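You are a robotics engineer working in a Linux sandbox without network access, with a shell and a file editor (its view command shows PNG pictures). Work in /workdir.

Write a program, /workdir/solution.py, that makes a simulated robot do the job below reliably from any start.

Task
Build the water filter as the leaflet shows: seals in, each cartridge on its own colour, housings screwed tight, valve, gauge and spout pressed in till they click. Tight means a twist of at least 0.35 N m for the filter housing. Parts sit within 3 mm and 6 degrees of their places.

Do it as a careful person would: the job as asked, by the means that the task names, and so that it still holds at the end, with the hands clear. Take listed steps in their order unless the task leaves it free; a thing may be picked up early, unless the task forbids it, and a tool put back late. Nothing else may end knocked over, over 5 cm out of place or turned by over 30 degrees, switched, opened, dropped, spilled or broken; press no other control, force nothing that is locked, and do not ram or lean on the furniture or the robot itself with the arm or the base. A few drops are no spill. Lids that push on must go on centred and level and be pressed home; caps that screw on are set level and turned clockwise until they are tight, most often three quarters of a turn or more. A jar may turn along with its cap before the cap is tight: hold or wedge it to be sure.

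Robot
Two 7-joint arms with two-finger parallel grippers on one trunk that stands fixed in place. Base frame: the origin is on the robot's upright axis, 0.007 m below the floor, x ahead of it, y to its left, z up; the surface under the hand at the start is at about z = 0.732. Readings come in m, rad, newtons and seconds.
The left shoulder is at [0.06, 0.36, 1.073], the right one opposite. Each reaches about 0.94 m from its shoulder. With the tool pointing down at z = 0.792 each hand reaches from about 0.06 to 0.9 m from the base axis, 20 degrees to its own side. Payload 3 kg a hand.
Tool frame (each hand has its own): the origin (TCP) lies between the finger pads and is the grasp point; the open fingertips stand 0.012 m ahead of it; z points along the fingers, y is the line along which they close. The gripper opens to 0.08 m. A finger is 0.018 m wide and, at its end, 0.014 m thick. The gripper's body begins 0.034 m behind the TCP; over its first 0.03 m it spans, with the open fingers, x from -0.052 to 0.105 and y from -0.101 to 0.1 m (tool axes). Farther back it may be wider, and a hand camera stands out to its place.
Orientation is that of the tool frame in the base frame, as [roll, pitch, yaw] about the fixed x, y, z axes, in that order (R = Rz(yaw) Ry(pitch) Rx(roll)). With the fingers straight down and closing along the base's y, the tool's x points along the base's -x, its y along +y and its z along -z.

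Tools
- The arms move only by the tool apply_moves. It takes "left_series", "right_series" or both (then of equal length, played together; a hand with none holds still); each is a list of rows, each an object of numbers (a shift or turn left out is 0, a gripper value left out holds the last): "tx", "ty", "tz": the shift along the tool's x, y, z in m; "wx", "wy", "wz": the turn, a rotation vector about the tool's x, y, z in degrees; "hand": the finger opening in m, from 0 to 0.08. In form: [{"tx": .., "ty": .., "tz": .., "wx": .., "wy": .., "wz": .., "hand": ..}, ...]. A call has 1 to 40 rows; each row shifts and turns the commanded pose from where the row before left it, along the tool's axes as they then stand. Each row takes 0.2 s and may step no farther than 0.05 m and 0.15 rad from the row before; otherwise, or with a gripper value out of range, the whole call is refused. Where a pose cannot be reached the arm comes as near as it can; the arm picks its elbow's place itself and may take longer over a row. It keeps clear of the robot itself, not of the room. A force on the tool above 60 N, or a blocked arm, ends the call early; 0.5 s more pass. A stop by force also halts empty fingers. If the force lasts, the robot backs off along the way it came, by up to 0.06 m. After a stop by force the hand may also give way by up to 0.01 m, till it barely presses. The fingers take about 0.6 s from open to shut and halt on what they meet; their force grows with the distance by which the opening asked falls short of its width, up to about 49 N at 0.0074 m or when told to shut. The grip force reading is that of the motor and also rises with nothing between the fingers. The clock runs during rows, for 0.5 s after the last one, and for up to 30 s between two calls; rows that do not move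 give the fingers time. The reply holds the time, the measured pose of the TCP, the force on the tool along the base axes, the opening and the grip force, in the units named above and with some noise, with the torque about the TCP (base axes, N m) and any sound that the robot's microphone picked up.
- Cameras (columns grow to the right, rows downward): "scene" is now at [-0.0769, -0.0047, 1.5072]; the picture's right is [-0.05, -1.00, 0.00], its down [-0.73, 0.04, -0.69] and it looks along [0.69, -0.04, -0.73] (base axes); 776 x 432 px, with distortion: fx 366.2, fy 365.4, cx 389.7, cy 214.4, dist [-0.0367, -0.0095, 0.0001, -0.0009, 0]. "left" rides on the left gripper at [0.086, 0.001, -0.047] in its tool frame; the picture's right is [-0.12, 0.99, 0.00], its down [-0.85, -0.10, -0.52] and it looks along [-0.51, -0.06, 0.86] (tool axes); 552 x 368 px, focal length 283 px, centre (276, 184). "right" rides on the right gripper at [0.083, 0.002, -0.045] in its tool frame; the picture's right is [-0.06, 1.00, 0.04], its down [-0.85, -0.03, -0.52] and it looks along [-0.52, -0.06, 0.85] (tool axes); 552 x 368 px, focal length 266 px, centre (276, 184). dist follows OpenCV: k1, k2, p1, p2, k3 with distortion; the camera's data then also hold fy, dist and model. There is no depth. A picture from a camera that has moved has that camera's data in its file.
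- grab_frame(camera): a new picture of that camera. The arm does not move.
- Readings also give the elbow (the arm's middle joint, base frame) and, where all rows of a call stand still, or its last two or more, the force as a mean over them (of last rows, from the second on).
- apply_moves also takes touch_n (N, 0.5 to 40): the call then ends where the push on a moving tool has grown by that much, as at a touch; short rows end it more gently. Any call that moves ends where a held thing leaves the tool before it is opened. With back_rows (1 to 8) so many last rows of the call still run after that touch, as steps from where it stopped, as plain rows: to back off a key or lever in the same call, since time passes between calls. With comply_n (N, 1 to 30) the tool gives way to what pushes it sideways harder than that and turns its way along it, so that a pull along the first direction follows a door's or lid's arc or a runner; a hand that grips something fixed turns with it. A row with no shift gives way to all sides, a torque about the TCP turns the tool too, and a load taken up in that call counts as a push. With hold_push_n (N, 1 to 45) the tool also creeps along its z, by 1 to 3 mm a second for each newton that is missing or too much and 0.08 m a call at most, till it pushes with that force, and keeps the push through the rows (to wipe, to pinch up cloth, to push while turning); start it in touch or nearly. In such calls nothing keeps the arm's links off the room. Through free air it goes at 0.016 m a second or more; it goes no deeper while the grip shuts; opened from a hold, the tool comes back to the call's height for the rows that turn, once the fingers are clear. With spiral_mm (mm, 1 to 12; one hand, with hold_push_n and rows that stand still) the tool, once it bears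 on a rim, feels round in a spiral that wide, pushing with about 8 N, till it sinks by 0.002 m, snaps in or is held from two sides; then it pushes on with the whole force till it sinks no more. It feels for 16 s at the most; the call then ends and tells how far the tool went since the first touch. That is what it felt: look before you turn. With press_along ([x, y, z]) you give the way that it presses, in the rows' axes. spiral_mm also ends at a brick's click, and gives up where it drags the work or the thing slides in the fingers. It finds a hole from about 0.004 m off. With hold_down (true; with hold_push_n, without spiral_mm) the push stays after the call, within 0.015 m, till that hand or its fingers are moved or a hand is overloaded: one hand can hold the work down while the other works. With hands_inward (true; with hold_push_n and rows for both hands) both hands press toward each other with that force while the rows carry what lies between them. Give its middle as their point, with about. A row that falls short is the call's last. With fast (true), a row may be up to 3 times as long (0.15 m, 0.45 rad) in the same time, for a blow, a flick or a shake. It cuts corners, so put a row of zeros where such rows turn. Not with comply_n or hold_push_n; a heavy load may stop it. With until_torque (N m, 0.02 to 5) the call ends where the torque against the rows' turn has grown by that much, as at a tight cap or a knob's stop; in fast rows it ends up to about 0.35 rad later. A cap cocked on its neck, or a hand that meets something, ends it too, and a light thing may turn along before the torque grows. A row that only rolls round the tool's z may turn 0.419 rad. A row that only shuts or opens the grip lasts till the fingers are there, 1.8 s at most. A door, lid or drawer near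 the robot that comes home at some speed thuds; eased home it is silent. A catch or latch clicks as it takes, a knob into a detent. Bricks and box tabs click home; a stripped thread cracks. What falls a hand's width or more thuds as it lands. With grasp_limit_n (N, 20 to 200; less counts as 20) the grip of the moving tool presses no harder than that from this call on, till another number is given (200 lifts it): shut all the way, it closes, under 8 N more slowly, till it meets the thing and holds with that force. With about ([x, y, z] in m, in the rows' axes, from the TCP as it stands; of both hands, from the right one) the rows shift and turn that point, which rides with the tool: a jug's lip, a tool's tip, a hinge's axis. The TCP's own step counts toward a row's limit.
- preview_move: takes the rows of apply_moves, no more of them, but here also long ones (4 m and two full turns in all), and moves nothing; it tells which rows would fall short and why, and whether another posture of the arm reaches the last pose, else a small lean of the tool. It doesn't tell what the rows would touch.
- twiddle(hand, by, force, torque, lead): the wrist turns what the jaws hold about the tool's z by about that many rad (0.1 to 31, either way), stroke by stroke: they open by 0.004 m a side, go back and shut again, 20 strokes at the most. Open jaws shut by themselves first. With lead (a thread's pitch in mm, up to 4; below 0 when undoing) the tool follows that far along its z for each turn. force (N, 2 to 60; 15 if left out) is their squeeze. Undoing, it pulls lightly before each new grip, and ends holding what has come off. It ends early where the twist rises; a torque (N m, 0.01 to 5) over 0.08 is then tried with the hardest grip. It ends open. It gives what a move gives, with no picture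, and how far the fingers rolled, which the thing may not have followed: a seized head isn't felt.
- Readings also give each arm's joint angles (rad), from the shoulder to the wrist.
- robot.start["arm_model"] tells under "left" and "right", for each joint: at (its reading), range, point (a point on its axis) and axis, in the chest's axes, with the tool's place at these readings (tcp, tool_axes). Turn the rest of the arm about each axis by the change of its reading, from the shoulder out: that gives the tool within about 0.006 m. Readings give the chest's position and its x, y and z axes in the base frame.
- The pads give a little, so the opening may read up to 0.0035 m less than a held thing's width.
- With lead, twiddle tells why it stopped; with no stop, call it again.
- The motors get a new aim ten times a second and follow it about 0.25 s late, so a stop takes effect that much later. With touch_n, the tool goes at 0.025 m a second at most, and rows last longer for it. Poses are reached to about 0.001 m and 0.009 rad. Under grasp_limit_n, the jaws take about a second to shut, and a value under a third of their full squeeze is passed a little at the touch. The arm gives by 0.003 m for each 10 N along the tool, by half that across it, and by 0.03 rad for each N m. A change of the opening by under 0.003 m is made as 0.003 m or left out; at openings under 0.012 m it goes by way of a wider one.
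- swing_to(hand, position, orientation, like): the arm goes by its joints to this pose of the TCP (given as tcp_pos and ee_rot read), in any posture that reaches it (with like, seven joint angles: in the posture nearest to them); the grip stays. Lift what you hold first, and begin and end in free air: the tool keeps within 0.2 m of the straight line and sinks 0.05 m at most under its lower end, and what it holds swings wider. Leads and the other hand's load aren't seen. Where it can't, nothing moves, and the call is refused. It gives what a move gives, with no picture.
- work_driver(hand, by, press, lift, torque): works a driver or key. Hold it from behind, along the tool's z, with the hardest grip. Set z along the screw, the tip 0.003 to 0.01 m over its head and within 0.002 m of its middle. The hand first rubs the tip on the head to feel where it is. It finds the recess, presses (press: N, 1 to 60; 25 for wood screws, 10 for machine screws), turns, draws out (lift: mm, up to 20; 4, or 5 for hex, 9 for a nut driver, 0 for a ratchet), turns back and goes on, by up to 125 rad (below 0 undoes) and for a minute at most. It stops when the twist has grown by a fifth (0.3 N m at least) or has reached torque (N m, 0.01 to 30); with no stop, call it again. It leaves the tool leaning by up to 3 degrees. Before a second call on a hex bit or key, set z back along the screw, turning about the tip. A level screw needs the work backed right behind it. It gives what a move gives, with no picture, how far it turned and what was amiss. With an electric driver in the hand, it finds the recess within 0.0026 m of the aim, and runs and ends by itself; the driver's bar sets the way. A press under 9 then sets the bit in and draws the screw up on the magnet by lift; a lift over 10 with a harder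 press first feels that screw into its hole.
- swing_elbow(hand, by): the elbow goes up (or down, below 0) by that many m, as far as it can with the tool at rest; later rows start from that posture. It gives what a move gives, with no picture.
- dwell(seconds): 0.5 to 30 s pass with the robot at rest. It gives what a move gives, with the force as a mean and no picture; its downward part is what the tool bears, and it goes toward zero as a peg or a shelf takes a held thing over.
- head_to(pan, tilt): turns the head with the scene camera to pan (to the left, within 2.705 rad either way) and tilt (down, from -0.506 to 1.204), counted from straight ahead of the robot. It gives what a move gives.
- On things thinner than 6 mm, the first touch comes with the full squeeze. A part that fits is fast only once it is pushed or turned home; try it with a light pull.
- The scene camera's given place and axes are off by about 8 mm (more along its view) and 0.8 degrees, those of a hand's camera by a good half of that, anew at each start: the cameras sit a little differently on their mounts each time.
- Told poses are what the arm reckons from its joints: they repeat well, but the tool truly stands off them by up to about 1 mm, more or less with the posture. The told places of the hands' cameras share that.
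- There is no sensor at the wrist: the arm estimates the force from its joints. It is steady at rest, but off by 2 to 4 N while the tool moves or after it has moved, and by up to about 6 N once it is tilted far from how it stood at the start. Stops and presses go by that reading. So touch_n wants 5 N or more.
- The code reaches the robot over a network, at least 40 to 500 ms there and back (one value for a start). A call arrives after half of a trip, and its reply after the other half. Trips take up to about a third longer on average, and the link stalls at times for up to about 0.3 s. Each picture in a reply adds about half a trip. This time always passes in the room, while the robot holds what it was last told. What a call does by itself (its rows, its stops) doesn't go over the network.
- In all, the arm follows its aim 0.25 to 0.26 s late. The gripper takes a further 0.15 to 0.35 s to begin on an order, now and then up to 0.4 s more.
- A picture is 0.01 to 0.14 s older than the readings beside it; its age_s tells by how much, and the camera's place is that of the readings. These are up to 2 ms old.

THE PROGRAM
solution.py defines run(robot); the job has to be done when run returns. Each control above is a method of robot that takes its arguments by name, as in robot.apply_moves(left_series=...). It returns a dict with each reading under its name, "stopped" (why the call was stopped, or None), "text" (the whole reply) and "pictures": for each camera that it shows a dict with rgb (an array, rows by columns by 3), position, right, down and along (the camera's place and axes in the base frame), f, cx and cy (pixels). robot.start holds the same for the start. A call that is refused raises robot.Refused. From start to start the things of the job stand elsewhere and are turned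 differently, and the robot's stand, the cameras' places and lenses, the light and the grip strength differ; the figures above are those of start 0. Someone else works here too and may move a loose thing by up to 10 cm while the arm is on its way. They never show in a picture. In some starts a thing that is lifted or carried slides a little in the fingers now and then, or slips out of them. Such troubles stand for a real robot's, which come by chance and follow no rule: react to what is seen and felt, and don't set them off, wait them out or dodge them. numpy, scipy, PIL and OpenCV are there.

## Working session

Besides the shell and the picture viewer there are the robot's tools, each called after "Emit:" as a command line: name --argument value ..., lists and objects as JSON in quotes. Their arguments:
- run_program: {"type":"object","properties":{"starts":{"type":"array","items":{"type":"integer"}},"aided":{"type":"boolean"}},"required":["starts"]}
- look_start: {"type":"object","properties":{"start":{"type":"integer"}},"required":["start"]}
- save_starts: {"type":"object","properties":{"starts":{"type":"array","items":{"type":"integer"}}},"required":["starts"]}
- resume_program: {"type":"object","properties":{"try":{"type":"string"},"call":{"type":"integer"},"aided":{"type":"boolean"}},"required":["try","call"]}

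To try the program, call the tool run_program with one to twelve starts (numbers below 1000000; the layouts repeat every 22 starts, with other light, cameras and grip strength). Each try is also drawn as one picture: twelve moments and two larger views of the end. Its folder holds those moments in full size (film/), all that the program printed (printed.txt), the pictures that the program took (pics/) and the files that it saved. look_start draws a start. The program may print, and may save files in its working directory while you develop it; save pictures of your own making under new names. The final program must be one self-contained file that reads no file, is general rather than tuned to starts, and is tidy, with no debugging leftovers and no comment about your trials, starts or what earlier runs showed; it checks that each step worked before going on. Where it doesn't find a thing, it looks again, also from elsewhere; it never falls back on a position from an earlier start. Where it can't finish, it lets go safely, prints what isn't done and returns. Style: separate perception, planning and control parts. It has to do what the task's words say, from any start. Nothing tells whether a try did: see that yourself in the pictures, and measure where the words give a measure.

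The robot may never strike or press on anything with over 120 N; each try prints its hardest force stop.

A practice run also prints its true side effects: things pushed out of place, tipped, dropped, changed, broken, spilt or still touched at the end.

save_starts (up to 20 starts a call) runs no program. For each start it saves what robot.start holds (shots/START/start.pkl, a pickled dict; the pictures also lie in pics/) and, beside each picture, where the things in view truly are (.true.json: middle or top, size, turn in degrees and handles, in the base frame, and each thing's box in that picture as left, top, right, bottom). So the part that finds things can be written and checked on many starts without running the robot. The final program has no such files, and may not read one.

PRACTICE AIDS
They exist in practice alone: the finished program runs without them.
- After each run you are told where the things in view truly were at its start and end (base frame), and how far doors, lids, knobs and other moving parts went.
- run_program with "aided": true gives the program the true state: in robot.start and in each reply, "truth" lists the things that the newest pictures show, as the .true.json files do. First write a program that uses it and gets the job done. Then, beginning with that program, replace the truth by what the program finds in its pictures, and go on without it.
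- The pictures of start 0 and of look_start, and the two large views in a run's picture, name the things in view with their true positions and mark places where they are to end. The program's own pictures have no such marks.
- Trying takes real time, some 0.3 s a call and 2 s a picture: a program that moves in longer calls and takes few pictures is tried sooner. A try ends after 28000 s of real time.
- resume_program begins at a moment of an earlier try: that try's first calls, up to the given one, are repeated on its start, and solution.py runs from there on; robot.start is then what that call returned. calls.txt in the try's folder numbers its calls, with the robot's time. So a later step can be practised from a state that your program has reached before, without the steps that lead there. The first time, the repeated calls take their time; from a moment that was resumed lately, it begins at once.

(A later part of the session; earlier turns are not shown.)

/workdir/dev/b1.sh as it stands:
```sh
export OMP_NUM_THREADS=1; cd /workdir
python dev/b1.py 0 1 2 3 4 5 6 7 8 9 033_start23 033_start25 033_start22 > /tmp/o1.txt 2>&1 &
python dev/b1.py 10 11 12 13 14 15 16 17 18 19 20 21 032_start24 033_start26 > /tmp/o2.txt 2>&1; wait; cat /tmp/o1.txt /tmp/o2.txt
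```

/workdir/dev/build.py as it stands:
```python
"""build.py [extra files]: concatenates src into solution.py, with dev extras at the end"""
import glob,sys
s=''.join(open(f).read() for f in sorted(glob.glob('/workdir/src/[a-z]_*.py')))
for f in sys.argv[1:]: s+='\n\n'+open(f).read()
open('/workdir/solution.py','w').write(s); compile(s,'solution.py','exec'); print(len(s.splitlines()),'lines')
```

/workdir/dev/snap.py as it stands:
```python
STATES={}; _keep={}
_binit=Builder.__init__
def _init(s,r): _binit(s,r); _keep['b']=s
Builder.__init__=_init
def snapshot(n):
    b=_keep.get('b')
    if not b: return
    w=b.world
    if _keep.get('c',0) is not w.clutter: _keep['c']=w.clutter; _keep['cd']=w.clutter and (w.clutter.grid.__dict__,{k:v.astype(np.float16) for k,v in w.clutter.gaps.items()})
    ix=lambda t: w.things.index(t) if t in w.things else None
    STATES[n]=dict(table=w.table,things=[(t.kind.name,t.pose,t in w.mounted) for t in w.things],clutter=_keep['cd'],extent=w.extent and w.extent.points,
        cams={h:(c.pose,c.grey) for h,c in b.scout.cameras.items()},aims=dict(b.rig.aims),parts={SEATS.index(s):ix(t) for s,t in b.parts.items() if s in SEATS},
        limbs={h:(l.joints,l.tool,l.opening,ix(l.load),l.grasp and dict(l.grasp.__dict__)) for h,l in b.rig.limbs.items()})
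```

```bash
cd /workdir && cat src/c_things.py src/f_world.py
```

```text
# ======================================================================================
# Models: the things
# ======================================================================================

DOWN = np.diag([-1.0, 1.0, -1.0, 1.0])

# Red, green and blue as multiples of the table's.
PALETTE = {"table": (1, 1, 1), "white": (2.1, 2.05, 2.1), "black": (0.35, 0.35, 0.35), "blue": (0.55, 0.85, 1.55),
           "red": (1.4, 0.6, 0.6), "orange": (1.7, 1.0, 0.5), "wood": (1.5, 1.15, 0.88), "brass": (1.35, 1.05, 0.55),
           "paper": (1.8, 1.75, 1.75), "clear": (1, 1, 1), "metal": (0.65, 0.65, 0.65)}
COLOURS, TONES = list(PALETTE), np.array(list(PALETTE.values()))


def post(z0, z1, radius, colour, x=0, y=0, bore=0, rims=(-1, 1)):
    """An upright cylinder, given in millimetres."""
    return Cylinder(mm(x, y, z0), mm(x, y, z1), radius * MM, colour, bore * MM, rims)


def lying(tilt, height, roll=0.0):
    """The pose of a thing that lies with its axis tipped towards +x and its origin at the given height."""
    return pose(height * EZ) @ turned(EY, tilt) @ turned(EZ, roll)


@dataclass(eq=False)
class Grasp:
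    """The tool's pose on a thing. To take a flat thing it aims lower by the sink, so that the fingertips touch down."""
    frame: np.ndarray
    width: float
    opening: float
    cost: float = 0.0
    sink: float = 0.0

    @property
    def tilt(self):
        return angle_between(self.frame[:3, 2], -EZ)

    @property
    def release(self):
        """The opening at which the fingers just let go."""
        return min(self.width + 8 * MM, 2.05 * self.width, MAX_OPENING)


def grasps_at(point, width, turns, tilts, short=0.0, cost=0.0, play=9, lean=0):
    """Grasps whose fingers close level round a point; in millimetres and degrees.

    At no turn they close along y. A tilt takes the hand away from the thing's z axis, and it stays short of that axis.
    A lean turns all of this about x.
    """
    centre = pose(mm(*point)) @ turned(EX, lean * DEG)
    return [Grasp(centre @ turned(EZ, turn * DEG) @ pose(np.sign(tilt) * short * MM * EX) @ turned(EY, tilt * DEG) @ DOWN,
                  width * MM, min((width + 2 * play) * MM, MAX_OPENING), cost + 0.3 * abs(tilt * DEG))
            for turn, tilt in itertools.product(turns, tilts)]


def both_ways(*values):
    return sorted({sign * value for value in values for sign in (-1, 1)})


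def wall_grasps():
    """Pinches on a seal's wall, with the lowest corner of the fingers level with its underside."""
    result = []
    for side, tilt in itertools.product((-1, 1), np.array(both_ways(0, 12, 24, 36)) * DEG):
        corner = 7 * np.tanh(tilt / (15 * DEG))
        height = 0.8 + (9 - abs(corner)) * abs(np.sin(tilt))
        frame = pose(mm(0, side * 25.5, height)) @ turned(EY, tilt) @ DOWN @ pose(mm(corner, 0, -12))
        result.append(Grasp(frame, 6 * MM, 16 * MM, 8 * tilt ** 2, 1.8 * MM))
    return result


def valve_grasps(turns, tilts, **options):
    """Grasps between the end of the valve's outlet and the far side of its body."""
    result = []
    for turn in turns:
        across = heading((turn % 180 + 90) * DEG)
        outlet, body = np.array([-24, 5.5 * np.sign(across[1].round(6)), 0]), -9 * across
        result += grasps_at((outlet + body) / 2 + 36 * EZ, (outlet - body) @ across, (turn,), tilts, play=7, **options)
    return result


@dataclass(eq=False)
class Kind:
    """What a thing looks like, how it may rest on the table and how it may be held. Its origin is at its foot."""
    name: str
    solids: list
    rests: list
    holds: list = field(default_factory=list)
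    round: bool = False
    usual: int = 2
    wobble: float = 0.01
    bulk: list = field(default_factory=list)
    gleams: list = field(default_factory=list)

    def __post_init__(self):
        self.rests = [shifted(rest, -apply(rest, self.middle) * (1, 1, 0)) for rest in self.rests]

    @cached_property
    def balls(self):
        return np.vstack([solid.balls() for solid in self.solids])

    @cached_property
    def middle(self):
        return (self.balls[:, :3].min(0) + self.balls[:, :3].max(0)) / 2

    @cached_property
    def corners(self):
        points, radii = self.balls[:, :3], self.balls[:, 3:]
        return np.array(list(itertools.product(*zip((points - radii).min(0), (points + radii).max(0)))))

    @cached_property
    def reach(self):
        return (norm(self.balls[:, :3] - self.middle) + 1.5 * self.balls[:, 3]).max()

    @cached_property
    def mark(self):
        """The solid whose colour tells most."""
        return min(self.solids, key=lambda solid: solid.colour == "white")

    @cached_property
    def grain(self):
        """How finely it has to be searched for."""
        return max(2.5 * MM, self.reach / 28)

    def distance(self, points):
        return np.min([solid.distance(points) for solid in self.solids + self.bulk], axis=0)

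    def lowest(self, frame):
        """The height of its lowest point."""
        return min(solid.lowest(frame) for solid in self.solids)

    def room(self, balls):
        return (self.distance(balls[..., :3]) - balls[..., 3]).min(-1)

    @cached_property
    def grasps(self):
        """The holds at which nothing but the pads touches the thing."""
        return [grasp for grasp in self.holds
                if self.room(carried(grasp.frame, finger_balls(grasp.width + 3 * MM))) > -1.2 * MM
                and self.room(carried(grasp.frame, np.vstack([PALM_BALLS, CAMERA_BALLS]))) > 3 * MM]

    def spins(self, frame, count=72):
        """All poses that mean the same for this kind."""
        return frame @ turned(EZ, circle(count if self.round else 1))


SOCKETS = {"black": mm(0, 22, 0), "white": mm(-86, 22, 0), "orange": mm(86, 22, 0)}
PORTS = {"valve": mm(-115, -44, 0), "gauge": mm(-43, -44, 0), "spout": mm(115, -44, 0)}
COLLAR_TOP, REST_TOP, HOUSING_HEIGHT = mm(42, 14, 128)


def base_solids():
    solids = [RoundedBox(mm(-134.5, -63.5, 4), mm(134.5, 63.5, 28), 4 * MM, "white")]
    for colour, (x, y, _) in SOCKETS.items():
        solids += [post(28, 42, 36, "white", x / MM, y / MM, bore=31.3, rims=(1,)), post(28, 47.5, 6.2, colour, x / MM, y / MM)]
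    return solids + [post(28, 44, 10.8, colour, x / MM, y / MM) for colour, (x, y, _) in zip(("blue", "black", "metal"), PORTS.values())]


def spout_solids(colour, share=1.0, y=0.0):
    bend = [mm(30 - 30 * np.cos(angle), y, 121.5 + 30 * np.sin(angle)) for angle in np.linspace(0, np.pi, 9)]
    line = [mm(0, y, 48), *bend, mm(60, y, 113)]
    return ([post(0, 18, 4.75 * share, colour, y=y), post(18, 48, 9 * share, colour, y=1.5 * y)]
            + [Cylinder(a, b, 4.5 * MM * share, colour, rims=()) for a, b in zip(line, line[1:])])


def bend_grasps():
    """Grasps from the side all round the spout's bend, for when it lies flat."""
    return [replace(grasp, frame=pose(mm(30, 0, 121.5)) @ turned(EY, angle * DEG) @ grasp.frame) for angle in range(0, 181, 30)
            for grasp in grasps_at((-30, 0, 0), 9, (90, 270), both_ways(70, 90, 110), short=9, cost=1 + angle / 60)]


ALL_ROUND = range(0, 360, 30)
ANY_TILT = both_ways(0, 10, 20, 30, 42, 54, 66, 78, 90)
SOME_TILT = both_ways(20, 30, 42, 54, 66)
STEEP_TILT = both_ways(42, 54, 66, 78, 90, 105, 120)
FROM_BELOW = both_ways(105, 120, 135, 148)

BASE = Kind("base", base_solids(), [np.eye(4)],
            [grasp for x in (0, -86, 86) for grasp in
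             grasps_at((x, 22, 44), 72, range(0, 360, 15), both_ways(0, 12, 24, 36), cost=abs(x) / 100)]
            + [grasp for port in PORTS.values() for grasp in
               grasps_at(port / MM + 45 * EZ, 21.6, range(0, 360, 20), both_ways(0, 18, 36), cost=2.5)])
SEAL = Kind("seal", [post(0, 4, 28.5, "red", bore=22.5)], [pose(REST_TOP * EZ), np.eye(4)], wall_grasps(), round=True)
CARTRIDGES = {colour: Kind(f"{colour} cartridge", [post(0, 100, 19.5, colour, bore=7)], [np.eye(4), lying(np.pi / 2, 19.5 * MM)],
                           grasps_at((0, 0, 86), 39, (0,), ANY_TILT, play=12)
                           + grasps_at((0, 0, 92), 39, (0,), STEEP_TILT, short=9, cost=0.8)
                           + grasps_at((0, 0, 60), 39, (0,), STEEP_TILT, cost=0.3, play=12), round=True, usual=1)
              for colour in SOCKETS}
HOUSING = Kind("housing", [post(108, 126.5, 28.3, "blue"), post(126.5, 128, 26.5, "blue", rims=()),
                           post(12, 15, 28.7, "blue", bore=27.5), post(0, 108, 28.5, "clear", rims=(-1,))],
               [lying(np.pi / 2, 28.7 * MM), np.eye(4), lying(np.pi, HOUSING_HEIGHT)],
               grasps_at((0, 0, 119), 58, (0,), ANY_TILT, short=2, play=11)
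               + [grasp for height in (95, 70) for grasp in
                  grasps_at((0, 0, height), 57.4, (0,), STEEP_TILT, short=6, cost=0.2, play=11)]
               + grasps_at((0, 0, 30), 57.4, (0,), FROM_BELOW, short=6, cost=1.5, play=11), round=True)
VALVE = Kind("valve", [post(0, 18, 4.75, "white"), post(18, 45, 9, "white"), Box(mm(-16, -3.5, 46), mm(7, 3.5, 53), "blue"),
                       Cylinder(mm(-24, 0, 35), mm(-7, 0, 35), 5.5 * MM, "white", rims=(-1,))],
             [lying(np.pi / 2, 9 * MM, side * np.pi / 2) for side in (-1, 1)] + [lying(np.pi / 2, 9 * MM)],
             grasps_at((0, 0, 36), 18, (0, 180), ANY_TILT) + grasps_at((0, 0, 36), 18, (0, 180), STEEP_TILT, short=6.5, cost=0.2)
             + valve_grasps((90, 270), ANY_TILT, cost=0.2) + valve_grasps((90, 270), STEEP_TILT, short=6.5, cost=0.3)
             + grasps_at((0, 0, 36), 18, both_ways(17, 163), SOME_TILT, cost=0.6)
             + valve_grasps(both_ways(45, 60, 75, 105, 120, 135), SOME_TILT, cost=0.9)
             + valve_grasps((90, 270), both_ways(135, 148), short=6.5, cost=0.8)
             + grasps_at((0, 0, 6), 9.5, (0, 90, 180, 270), both_ways(78, 90) + FROM_BELOW, short=6.5, cost=0.8, play=7))
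GAUGE = Kind("gauge", [post(25, 43, 17, "black"), post(43, 43.5, 15.3, "white", rims=(1,)), post(0, 18, 4.75, "brass"),
                       post(18, 25, 7.6, "brass")],
             [lying(66 * DEG, 4.3 * MM), lying(np.pi / 2, 17 * MM), lying(np.pi, 43.5 * MM)],
             grasps_at((0, 0, 36), 34, (0,), ANY_TILT + both_ways(105, 120))
             + grasps_at((0, 0, 35), 34, (0,), STEEP_TILT, short=6, cost=0.4, play=6)
             + grasps_at((0, -22, 34), 18.5, (0, 180), both_ways(0, 15, 30), short=6, cost=1, play=7, lean=90), round=True)
DIAL_MARKS = mm(0, 0, 43.5) + MM * np.vstack([np.arange(2, 11)[:, None] * heading(210 * DEG),
                                              11.8 * heading(np.arange(-30, 211, 30) * DEG)])
SPOUT = Kind("spout", spout_solids("metal"),
             [lying(tilt * DEG, height * MM, side * roll * DEG) for tilt, height, roll in
              ((92.5, 11, 88.5), (101.5, 37, 87), (80, 5, 90), (92.5, 33, 88.5), (92.5, 11, 113), (104, 37, 113)) for side in (-1, 1)],
             [grasp for turn, cost in ((0, 0), (180, 1.5)) for grasp in
              grasps_at((0, 0, 127), 9, (turn,), both_ways(0, 15, 30, 45), cost=cost)]
             + grasps_at((0, 0, 112), 9, ALL_ROUND, STEEP_TILT, cost=0.4)
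             + grasps_at((0, 0, 36), 18, ALL_ROUND, STEEP_TILT, short=7, cost=0.4) + bend_grasps(),
             gleams=[spout_solids("white", 0.48, y) for y in both_ways(2.7)])
BLOCK = Kind("block", [Box(mm(-22, -100, 4), mm(22, 100, 22), "wood"), Box(mm(-30, -100, 0), mm(30, 100, 4), "wood")], [np.eye(4)])
SPOUT_IN_BLOCK = turned(EZ, circle(2)) @ pose(mm(-1, 70, 6.5)) @ turned(EY, 3 * DEG)
REST = Kind("rest", [Box(mm(-125, -12.5, 0), mm(125, 12.5, 14), "wood")], [np.eye(4)])
BOARD = pose(mm(0, -96, 1)) @ turned(EX, -29.5 * DEG)
LEAFLET = Kind("leaflet", [Box(mm(-210, 0, 0), mm(210, 2, 303), "paper", BOARD),
                           Box(mm(-210, -94, 0), mm(210, 96, 2), "paper")], [np.eye(4)],
               bulk=[Box(mm(-140, -30, 0), mm(140, 0, 240), "paper", pose(mm(0, 96, 0)) @ turned(EX, 10 * DEG)),
                     Box(mm(-210, -94, 0), mm(210, 96, 12), "paper")])
UNSEEN = Kind("space not yet seen", [Box((0.22, -0.9, 0), (1.4, 0.9, 0.29), "clear")], [np.eye(4)])


@dataclass(eq=False)
class Thing:
    kind: Kind
    pose: np.ndarray

    @property
    def middle(self):
        return apply(self.pose, self.kind.middle)

    @property
    def looks(self):
        """The solids that show. Of chrome that lies flat, only the gleam along its top does."""
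        up = self.pose[2, 1]
        return self.kind.gleams[int(up > 0)] if self.kind.gleams and abs(up) > 0.8 else self.kind.solids

    def overlaps(self, thing):
        if thing.kind is self.kind and norm(thing.middle - self.middle) < 0.65 * self.kind.reach:
            return True
        balls = carried(inverse(thing.pose) @ self.pose, self.kind.balls)
        return np.mean(thing.kind.distance(balls[:, :3]) < np.maximum(balls[:, 3] - 8 * MM, 0.5 * MM)) > 0.12


@dataclass(eq=False)
class Seat:
    """Where a part belongs on the base.

    The heights are those of its foot: at the end, at rest by itself, surely inside, at the entry, and clear of everything.
    """
    name: str
    kind: Kind
    spot: np.ndarray
    home: float
    loose: float
    inside: float
    mouth: float
    clear: float

    def frame(self, base, height):
        return base.pose @ pose(self.spot + height * EZ)

    def distance(self, base, thing):
        """How far a thing's middle is from this seat's axis."""
        return norm((thing.middle - place(self.frame(base, 0)))[:2])

    def holds(self, base, part, leeway=1.0):
        """Tells whether a part stands upright in this seat, at whatever depth."""
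        miss = inverse(self.frame(base, 0)) @ part.pose
        return norm(miss[:2, 3]) < 3.2 * MM * leeway and angle_between(miss[:3, 2], EZ) < 6 * DEG * leeway


FITTINGS = (VALVE, GAUGE, SPOUT)
SEATS = [*(Seat(f"seal at the {colour} spigot", SEAL, spot, *mm(28, 41.5, 100, 43, 100)) for colour, spot in SOCKETS.items()),
         *(Seat(f"{colour} cartridge", CARTRIDGES[colour], spot, *mm(28, 28, 39, 50, 135)) for colour, spot in SOCKETS.items()),
         *(Seat(f"housing at the {colour} spigot", HOUSING, spot, *mm(32, 38, 38.5, 41, 150)) for colour, spot in SOCKETS.items()),
         *(Seat(kind.name, kind, PORTS[kind.name], *mm(28, 30, 36, 44, clear)) for kind, clear in zip(FITTINGS, (100, 100, 165)))]
HANDLE, SPOUT_PORT = (next(seat for seat in SEATS if seat.kind is kind) for kind in (HOUSING, SPOUT))


class World:
    """What is known of the table and the things on it."""

    def __init__(self, table):
        self.table, self.things, self.clutter, self.extent = table, [], None, None
        self.mounted = {}

    def all_of(self, *kinds):
        return [thing for thing in self.things if thing.kind in kinds]

    def loose(self, kind):
        return [thing for thing in self.all_of(kind) if thing not in self.mounted]

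    def forget(self, thing):
        self.things = [known for known in self.things if known is not thing]

    @property
    def base(self):
        return self.all_of(BASE)[0]

    def set_table(self, height):
        """Corrects the table's height, and with it that of all things."""
        for thing in self.things:
            thing.pose = raised(thing.pose, height - self.table)
        self.table = height

    def mount(self, thing):
        """From now on the thing goes wherever the base goes."""
        self.mounted[thing] = inverse(self.base.pose) @ thing.pose

    def move_base(self, frame):
        self.base.pose = frame
        self.follow_base()

    def follow_base(self):
        for thing, frame in self.mounted.items():
            thing.pose = self.base.pose @ frame

    def mark_extent(self):
        """Notes the area between the things as a part of the table that is surely there."""
        self.extent = Delaunay(np.vstack([apply(thing.pose, thing.kind.corners)[:, :2] for thing in self.things]))

    def on_table(self, points):
        """Tells for each point whether it lies well within the known part of the table."""
        return (self.extent.find_simplex((points[..., None, :] + 0.04 * heading(circle(8)))[..., :2]) >= 0).all(-1)

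    def ground_distance(self, points, table=True):
        """Distance from the low things that have no model, and from the table."""
        height = points[..., 2] - self.table
        distance = height if table else np.full(height.shape, np.inf)
        return distance if self.clutter is None else np.minimum(distance, self.clutter.distance(points, height))

    def visible(self, points, eyes, balls, slack):
        """Tells for each point whether nothing known hides it from its eye; slack is the depth to which it may lie in a body."""
        depth, _ = cast(self.things, eyes, points - eyes)
        return (depth > 1 - slack / norm(points - eyes)) & ~hidden_by_balls(eyes, points, balls)


def cast(things, eyes, rays, through=None):
    """For each ray the parameter at which it meets the first solid, and the number of that solid's colour.

    The rays pass through the clear parts of one thing only.
    """
    eyes, along = np.broadcast_to(eyes, rays.shape), unit(rays)
    depth, colour = np.full(len(rays), np.inf), np.zeros(len(rays), int)
    for thing in things:
        offset = thing.middle - eyes
        near = np.nonzero((offset * offset).sum(1) - (offset * along).sum(1) ** 2 < thing.kind.reach ** 2)[0]
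        local = inverse(thing.pose)
        origin, ray = apply(local, eyes[near]), rays[near] @ local[:3, :3].T
        for solid in thing.looks if len(near) else ():
            if solid.colour != "clear" or thing is not through:
                hit = solid.first_hit(origin, ray)
                first = hit < depth[near]
                depth[near[first]], colour[near[first]] = hit[first], COLOURS.index(solid.colour)
    return depth, colour
```

```bash
cd /workdir && python dev/build.py dev/x_rec.py && time bash dev/b1.sh
```

```text
2894 lines
0 t16 2 black 0.90
1 t17 2 black 0.67
2 t17 2 black 0.69; housi 0.24; spout 0.22
3 t16 2 black 0.79; spout 0.21
4 t18 2 black 0.66; gauge 0.22
5 t17 2 black 0.80; spout 0.14
6 t17 2 black 0.77; MISSING housing; spout 0.14
7 t21 2 black 0.86
8 t21 2 black 0.82
9 t22 2 black 0.75; spout 0.20
033_start23 t30 2 black 0.73; spout 0.22
033_start25 t32 2 black 0.75; spout 0.25
033_start22 t32 2 black 0.82; spout 0.19
10 t17 2 black 0.77; spout 0.16
11 t18 2 black 0.61; spout 0.22
12 t19 2 black 0.64; spout 0.18
13 t20 2 black 0.83; housi 0.22; rest WRONG 13 0.65
14 t17 2 white 0.23; black 0.53
15 t17 2 black 0.75
16 t17 2 black 0.76
17 t23 2 black 0.80; spout 0.23
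18 t27 2 black 0.61; housi 0.24; housi 0.21; gauge 0.19; spout 0.12
19 t20 2 black 0.61; spout 0.23
20 t20 2 black 0.81
21 t19 2 black 0.82; housi 0.22
032_start24 t35 2 black 0.76
033_start26 t38 2 black 0.78; spout 0.16
real	5m19.125s
user	9m45.777s
sys	0m15.795s
```

Emit:
run_program --starts '[101,105,107,89,92,97,106,108]' --aided true

```text
start 101: the program ran to its end; ended at 2122 s after 961 calls; force stops 0; side effects: none; picture: runs/043_start101/film.png
truly, at the start (base frame, m): filter base middle [0.788, -0.051, 0.758], turned 121.0 degrees; red seal middle [0.702, -0.176, 0.749], turned 32.0 degrees; white sediment cartridge middle [0.92, 0.098, 0.783], turned 178.0 degrees; red seal middle [0.658, -0.099, 0.749], turned -119.0 degrees; black carbon cartridge middle [0.944, -0.162, 0.783], turned -109.0 degrees; red seal middle [0.624, -0.02, 0.749], turned -168.0 degrees; orange mineral cartridge middle [0.737, -0.262, 0.783], turned 31.0 degrees; filter housing middle [0.895, 0.183, 0.762], turned 78.0 degrees; filter housing middle [0.695, 0.107, 0.762], turned 120.0 degrees; filter housing middle [0.581, 0.076, 0.797], turned 16.0 degrees; inlet valve middle [0.66, 0.323, 0.741], turned -146.0 degrees; pressure gauge middle [0.763, 0.273, 0.75], turned 47.0 degrees; swan neck spout middle [0.571, 0.248, 0.816], turned 94.0 degrees; leaflet middle [0.541, -0.246, 0.866], turned 106.0 degrees; fittings block middle [0.643, 0.222, 0.744], turned 94.0 degrees; seal rest middle [0.66, -0.098, 0.74], turned 117.0 degrees
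truly, at the end (base frame, m): filter base middle [0.794, -0.084, 0.758], turned 102.0 degrees; white sediment cartridge middle [0.792, -0.173, 0.811], turned 146.0 degrees; black carbon cartridge middle [0.773, -0.089, 0.811], turned -13.0 degrees; orange mineral cartridge middle [0.754, -0.005, 0.811], turned 39.0 degrees; filter housing middle [0.754, -0.005, 0.829], turned -36.0 degrees; filter housing middle [0.773, -0.089, 0.829], turned -18.0 degrees; filter housing middle [0.791, -0.173, 0.829], turned -29.0 degrees; inlet valve middle [0.662, 0.318, 0.741], turned 178.0 degrees; pressure gauge middle [0.838, 0.26, 0.751], turned 93.0 degrees; swan neck spout middle [0.84, 0.037, 0.84], turned -2.0 degrees
395 housing at the orange spigot: no housing can be seen
597 valve: no valve can be taken as it lies
648 valve: no valve can be taken as it lies
698 valve: no valve can be taken as it lies
749 valve: no valve can be taken as it lies
802 valve: no valve can be taken as it lies
852 valve: no valve can be taken as it lies
909 valve: no valve can be taken as it lies
960 valve: no valve can be taken as it lies
960 Stopped: the valve could not be fitted.
961 Not done: valve, gauge, spout.
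961 real 4802 cpu 2009 mem 689

start 105: the program ran to its end; ended at 1432 s after 741 calls; force stops 0; side effects: none; picture: runs/043_start105/film.png
truly, at the start (base frame, m): filter base middle [0.681, 0.189, 0.752], turned -84.0 degrees; red seal middle [0.786, 0.301, 0.743], turned 29.0 degrees; white sediment cartridge middle [0.825, 0.477, 0.777], turned 7.0 degrees; red seal middle [0.795, 0.223, 0.743], turned 166.0 degrees; black carbon cartridge middle [0.437, 0.286, 0.777], turned -145.0 degrees; red seal middle [0.798, 0.135, 0.743], turned -9.0 degrees; orange mineral cartridge middle [0.616, 0.382, 0.777], turned 32.0 degrees; filter housing middle [0.626, -0.044, 0.755], turned 58.0 degrees; filter housing middle [0.493, 0.114, 0.755], turned 157.0 degrees; filter housing middle [0.503, -0.059, 0.755], turned 18.0 degrees; inlet valve middle [0.863, -0.226, 0.735], turned 56.0 degrees; pressure gauge middle [0.789, -0.001, 0.74], turned -56.0 degrees; swan neck spout middle [0.905, -0.093, 0.81], turned -69.0 degrees; cardamom cup middle [0.564, 0.46, 0.744], turned 24.0 degrees; mustard seed cup middle [0.532, 0.549, 0.744], turned -90.0 degrees; chilli cup middle [0.668, 0.496, 0.744], turned 4.0 degrees
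truly, at the end (base frame, m): filter base middle [0.68, 0.187, 0.752], turned -85.0 degrees; red seal middle [0.694, 0.275, 0.757], turned -29.0 degrees; white sediment cartridge middle [0.694, 0.275, 0.805], turned -13.0 degrees; red seal middle [0.702, 0.189, 0.757], turned 96.0 degrees; black carbon cartridge middle [0.702, 0.189, 0.805], turned 20.0 degrees; red seal middle [0.71, 0.103, 0.757], turned -74.0 degrees; orange mineral cartridge middle [0.71, 0.103, 0.805], turned 8.0 degrees; filter housing middle [0.702, 0.189, 0.823], turned 122.0 degrees; filter housing middle [0.694, 0.275, 0.823], turned -26.0 degrees; filter housing middle [0.71, 0.103, 0.823], turned 106.0 degrees; inlet valve middle [0.624, 0.305, 0.781], turned -86.0 degrees; pressure gauge middle [0.632, 0.225, 0.777], turned -84.0 degrees; swan neck spout middle [0.65, 0.041, 0.833], turned -84.0 degrees
386 housing at the orange spigot: the housing is not where it was
741 The water filter is built.
741 real 2490 cpu 216 mem 665

start 107: the program ran to its end; ended at 1513 s after 794 calls; force stops 0; side effects: none; picture: runs/043_start107/film.png
truly, at the start (base frame, m): filter base middle [0.758, -0.08, 0.744], turned 118.0 degrees; red seal middle [0.617, -0.175, 0.735], turned 22.0 degrees; white sediment cartridge middle [0.764, -0.267, 0.769], turned 164.0 degrees; red seal middle [0.602, -0.101, 0.735], turned 7.0 degrees; black carbon cartridge middle [0.878, 0.036, 0.769], turned 151.0 degrees; red seal middle [0.583, -0.01, 0.735], turned -153.0 degrees; orange mineral cartridge middle [0.68, -0.3, 0.769], turned -179.0 degrees; filter housing middle [0.688, 0.13, 0.747], turned 107.0 degrees; filter housing middle [0.927, 0.124, 0.747], turned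 -92.0 degrees; filter housing middle [0.527, 0.352, 0.747], turned 106.0 degrees; inlet valve middle [0.86, 0.224, 0.727], turned -118.0 degrees; pressure gauge middle [0.57, 0.107, 0.732], turned 18.0 degrees; swan neck spout middle [0.547, 0.245, 0.802], turned 95.0 degrees; leaflet middle [0.465, -0.153, 0.852], turned 99.0 degrees; fittings block middle [0.62, 0.22, 0.73], turned 95.0 degrees; seal rest middle [0.601, -0.096, 0.726], turned 103.0 degrees
truly, at the end (base frame, m): filter base middle [0.776, -0.103, 0.744], turned 0.0 degrees; white sediment cartridge middle [0.691, -0.081, 0.797], turned 60.0 degrees; red seal middle [0.776, -0.081, 0.749], turned 12.0 degrees; black carbon cartridge middle [0.777, -0.081, 0.797], turned 11.0 degrees; red seal middle [0.862, -0.081, 0.749], turned -6.0 degrees; orange mineral cartridge middle [0.863, -0.081, 0.797], turned 93.0 degrees; filter housing middle [0.862, -0.081, 0.815], turned -146.0 degrees; filter housing middle [0.776, -0.081, 0.815], turned -153.0 degrees; filter housing middle [0.69, -0.08, 0.815], turned -66.0 degrees; inlet valve middle [0.653, -0.146, 0.774], turned 0.0 degrees; pressure gauge middle [0.733, -0.147, 0.769], turned -1.0 degrees; swan neck spout middle [0.919, -0.148, 0.825], turned -1.0 degrees; kitchen towel middle [0.334, -0.802, 0.855], its own corners [[0.261, -0.908, 0.855], [0.435, -0.877, 0.855], [0.405, -0.702, 0.855], [0.231, -0.733, 0.855]], 100% lying open
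558 valve: the valve is not properly between the fingers
794 The water filter is built.
794 real 3101 cpu 640 mem 667

start 89: the program ran to its end; ended at 1332 s after 698 calls; force stops 0; side effects: none; picture: runs/043_start89/film.png
truly, at the start (base frame, m): filter base middle [0.54, 0.081, 0.742], turned 6.0 degrees; red seal middle [0.793, 0.174, 0.733], turned -174.0 degrees; white sediment cartridge middle [0.666, 0.291, 0.767], turned 157.0 degrees; red seal middle [0.78, 0.096, 0.733], turned 172.0 degrees; black carbon cartridge middle [0.724, 0.341, 0.767], turned -125.0 degrees; red seal middle [0.77, 0.002, 0.733], turned 179.0 degrees; orange mineral cartridge middle [0.735, -0.067, 0.767], turned 159.0 degrees; filter housing middle [0.479, -0.106, 0.745], turned 98.0 degrees; filter housing middle [0.44, -0.195, 0.745], turned 81.0 degrees; filter housing middle [0.433, 0.264, 0.781], turned -160.0 degrees; inlet valve middle [0.606, -0.246, 0.724], turned 108.0 degrees; pressure gauge middle [0.845, -0.183, 0.729], turned 101.0 degrees; swan neck spout middle [0.744, -0.263, 0.799], turned -109.0 degrees; fittings block middle [0.688, -0.211, 0.728], turned -109.0 degrees; cardamom cup middle [0.594, 0.433, 0.734], turned -30.0 degrees; chilli cup middle [0.716, 0.429, 0.734], turned -30.0 degrees
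truly, at the end (base frame, m): filter base middle [0.537, 0.078, 0.742], turned 8.0 degrees; white sediment cartridge middle [0.449, 0.088, 0.795], turned 40.0 degrees; black carbon cartridge middle [0.534, 0.099, 0.795], turned -153.0 degrees; red seal middle [0.619, 0.111, 0.747], turned 112.0 degrees; orange mineral cartridge middle [0.619, 0.111, 0.795], turned 37.0 degrees; filter housing middle [0.448, 0.088, 0.813], turned 180.0 degrees; filter housing middle [0.534, 0.099, 0.813], turned -149.0 degrees; filter housing middle [0.619, 0.111, 0.813], turned 171.0 degrees; inlet valve middle [0.421, 0.018, 0.771], turned 8.0 degrees; pressure gauge middle [0.5, 0.028, 0.767], turned 9.0 degrees; swan neck spout middle [0.684, 0.053, 0.823], turned 8.0 degrees
698 The water filter is built.
698 real 2428 cpu 211 mem 661

start 92: the program ran to its end; ended at 1593 s after 751 calls; force stops 0; side effects: none; picture: runs/043_start92/film.png
truly, at the start (base frame, m): filter base middle [0.664, -0.159, 0.756], turned -89.0 degrees; red seal middle [0.827, -0.073, 0.747], turned -168.0 degrees; white sediment cartridge middle [0.817, 0.044, 0.781], turned 112.0 degrees; red seal middle [0.815, -0.159, 0.747], turned -1.0 degrees; black carbon cartridge middle [0.721, 0.055, 0.781], turned 33.0 degrees; red seal middle [0.811, -0.243, 0.747], turned 10.0 degrees; orange mineral cartridge middle [0.542, -0.037, 0.781], turned 24.0 degrees; filter housing middle [0.463, -0.413, 0.76], turned -4.0 degrees; filter housing middle [0.762, -0.369, 0.76], turned -107.0 degrees; filter housing middle [0.571, -0.337, 0.76], turned 44.0 degrees; inlet valve middle [0.688, -0.451, 0.739], turned -99.0 degrees; pressure gauge middle [0.518, -0.527, 0.744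], turned -32.0 degrees; swan neck spout middle [0.778, -0.575, 0.814], turned -103.0 degrees; cardamom cup middle [0.699, 0.193, 0.748], turned 38.0 degrees; chilli cup middle [0.812, 0.127, 0.748], turned -12.0 degrees; mustard seed cup middle [0.747, 0.257, 0.748], turned -107.0 degrees
truly, at the end (base frame, m): filter base middle [0.662, -0.159, 0.756], turned -89.0 degrees; red seal middle [0.683, -0.072, 0.761], turned 13.0 degrees; white sediment cartridge middle [0.682, -0.073, 0.809], turned 18.0 degrees; red seal middle [0.684, -0.159, 0.761], turned 96.0 degrees; black carbon cartridge middle [0.684, -0.159, 0.809], turned 12.0 degrees; orange mineral cartridge middle [0.686, -0.245, 0.809], turned -10.0 degrees; filter housing middle [0.684, -0.159, 0.827], turned -167.0 degrees; filter housing middle [0.683, -0.073, 0.827], turned 125.0 degrees; filter housing middle [0.685, -0.245, 0.827], turned -146.0 degrees; inlet valve middle [0.616, -0.037, 0.786], turned -90.0 degrees; pressure gauge middle [0.617, -0.117, 0.781], turned -89.0 degrees; swan neck spout middle [0.62, -0.302, 0.837], turned -90.0 degrees
244 housing at the black spigot: the housing is not where it was
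751 The water filter is built.
751 real 2651 cpu 245 mem 661

start 97: the program ran to its end; ended at 1406 s after 777 calls; force stops 0; side effects: none; picture: runs/043_start97/film.png
truly, at the start (base frame, m): filter base middle [0.715, -0.171, 0.757], turned 97.0 degrees; red seal middle [0.571, -0.238, 0.748], turned -23.0 degrees; white sediment cartridge middle [0.861, -0.27, 0.782], turned 172.0 degrees; red seal middle [0.584, -0.15, 0.748], turned -170.0 degrees; black carbon cartridge middle [0.781, -0.403, 0.782], turned 16.0 degrees; red seal middle [0.585, -0.065, 0.748], turned 6.0 degrees; orange mineral cartridge middle [0.571, -0.345, 0.782], turned 117.0 degrees; filter housing middle [0.812, 0.122, 0.76], turned 159.0 degrees; filter housing middle [0.573, 0.03, 0.76], turned 124.0 degrees; filter housing middle [0.682, 0.316, 0.76], turned -131.0 degrees; inlet valve middle [0.414, 0.134, 0.739], turned 22.0 degrees; pressure gauge middle [0.669, 0.057, 0.744], turned 101.0 degrees; swan neck spout middle [0.493, 0.165, 0.814], turned 93.0 degrees; fittings block middle [0.564, 0.137, 0.743], turned 93.0 degrees; turmeric cup middle [0.559, -0.467, 0.749], turned 19.0 degrees; chilli cup middle [0.636, -0.48, 0.749], turned 135.0 degrees
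truly, at the end (base frame, m): filter base middle [0.781, -0.177, 0.757], turned -43.0 degrees; red seal middle [0.796, -0.162, 0.762], turned 90.0 degrees; white sediment cartridge middle [0.733, -0.102, 0.81], turned -170.0 degrees; black carbon cartridge middle [0.796, -0.161, 0.81], turned -107.0 degrees; orange mineral cartridge middle [0.858, -0.221, 0.81], turned -1.0 degrees; filter housing middle [0.859, -0.22, 0.828], turned 154.0 degrees; filter housing middle [0.733, -0.102, 0.828], turned 45.0 degrees; filter housing middle [0.796, -0.161, 0.828], turned -102.0 degrees; inlet valve middle [0.661, -0.126, 0.786], turned -43.0 degrees; pressure gauge middle [0.719, -0.18, 0.782], turned -42.0 degrees; swan neck spout middle [0.855, -0.307, 0.838], turned -43.0 degrees; leaflet middle [0.389, -0.722, 0.864], turned 93.0 degrees
777 The water filter is built.
777 real 2686 cpu 290 mem 665

start 106: the program ran to its end; ended at 1211 s after 649 calls; force stops 0; side effects: none; picture: runs/043_start106/film.png
truly, at the start (base frame, m): filter base middle [0.484, 0.163, 0.741], turned -17.0 degrees; red seal middle [0.716, 0.19, 0.732], turned -15.0 degrees; white sediment cartridge middle [0.594, 0.327, 0.766], turned 53.0 degrees; red seal middle [0.714, 0.105, 0.732], turned -22.0 degrees; black carbon cartridge middle [0.751, 0.28, 0.766], turned 26.0 degrees; red seal middle [0.708, 0.013, 0.732], turned -166.0 degrees; orange mineral cartridge middle [0.667, 0.326, 0.766], turned 112.0 degrees; filter housing middle [0.632, -0.047, 0.744], turned 70.0 degrees; filter housing middle [0.439, -0.258, 0.744], turned -77.0 degrees; filter housing middle [0.819, -0.106, 0.78], turned 152.0 degrees; inlet valve middle [0.427, -0.032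, 0.724], turned -166.0 degrees; pressure gauge middle [0.738, -0.075, 0.733], turned 93.0 degrees; swan neck spout middle [0.746, -0.222, 0.799], turned -90.0 degrees; cardamom cup middle [0.593, 0.399, 0.733], turned 51.0 degrees; chilli cup middle [0.68, 0.455, 0.733], turned -53.0 degrees; mustard seed cup middle [0.583, 0.525, 0.733], turned -84.0 degrees
truly, at the end (base frame, m): filter base middle [0.48, 0.172, 0.741], turned -23.0 degrees; white sediment cartridge middle [0.41, 0.226, 0.794], turned -70.0 degrees; red seal middle [0.568, 0.16, 0.746], turned -57.0 degrees; black carbon cartridge middle [0.488, 0.192, 0.794], turned -177.0 degrees; orange mineral cartridge middle [0.567, 0.16, 0.794], turned 94.0 degrees; filter housing middle [0.409, 0.225, 0.812], turned 163.0 degrees; filter housing middle [0.489, 0.192, 0.812], turned -64.0 degrees; filter housing middle [0.568, 0.159, 0.812], turned -121.0 degrees; inlet valve middle [0.35, 0.178, 0.771], turned -23.0 degrees; pressure gauge middle [0.424, 0.148, 0.766], turned -22.0 degrees; swan neck spout middle [0.595, 0.077, 0.822], turned -21.0 degrees
649 The water filter is built.
649 real 2188 cpu 175 mem 661

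start 108: the program ran to its end; ended at 1599 s after 775 calls; force stops 0; side effects: none; picture: runs/043_start108/film.png
truly, at the start (base frame, m): filter base middle [0.878, -0.162, 0.749], turned -77.0 degrees; red seal middle [0.545, -0.316, 0.74], turned 177.0 degrees; white sediment cartridge middle [0.521, -0.41, 0.774], turned 55.0 degrees; red seal middle [0.54, -0.234, 0.74], turned 15.0 degrees; black carbon cartridge middle [0.637, -0.295, 0.774], turned -179.0 degrees; red seal middle [0.529, -0.151, 0.74], turned -167.0 degrees; orange mineral cartridge middle [0.702, -0.17, 0.774], turned 78.0 degrees; filter housing middle [0.753, 0.065, 0.752], turned 174.0 degrees; filter housing middle [0.632, -0.068, 0.752], turned 39.0 degrees; filter housing middle [0.383, 0.087, 0.752], turned -117.0 degrees; inlet valve middle [0.487, -0.047, 0.732], turned -56.0 degrees; pressure gauge middle [0.674, 0.193, 0.737], turned -111.0 degrees; swan neck spout middle [0.497, 0.077, 0.807], turned 110.0 degrees; leaflet middle [0.344, -0.228, 0.857], turned 95.0 degrees; seal rest middle [0.537, -0.232, 0.731], turned 94.0 degrees; fittings block middle [0.574, 0.072, 0.735], turned 110.0 degrees
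truly, at the end (base frame, m): filter base middle [0.741, -0.296, 0.749], turned -114.0 degrees; white sediment cartridge middle [0.796, -0.226, 0.802], turned 75.0 degrees; black carbon cartridge middle [0.761, -0.304, 0.802], turned -178.0 degrees; red seal middle [0.76, -0.305, 0.754], turned 113.0 degrees; orange mineral cartridge middle [0.726, -0.382, 0.802], turned 59.0 degrees; filter housing middle [0.726, -0.383, 0.82], turned -64.0 degrees; filter housing middle [0.796, -0.226, 0.82], turned 24.0 degrees; filter housing middle [0.761, -0.304, 0.82], turned 40.0 degrees; inlet valve middle [0.75, -0.166, 0.779], turned -113.0 degrees; pressure gauge middle [0.718, -0.238, 0.774], turned -114.0 degrees; swan neck spout middle [0.642, -0.408, 0.83], turned -114.0 degrees
545 valve: the valve is not properly between the fingers
775 The water filter is built.
775 real 3090 cpu 465 mem 657
```

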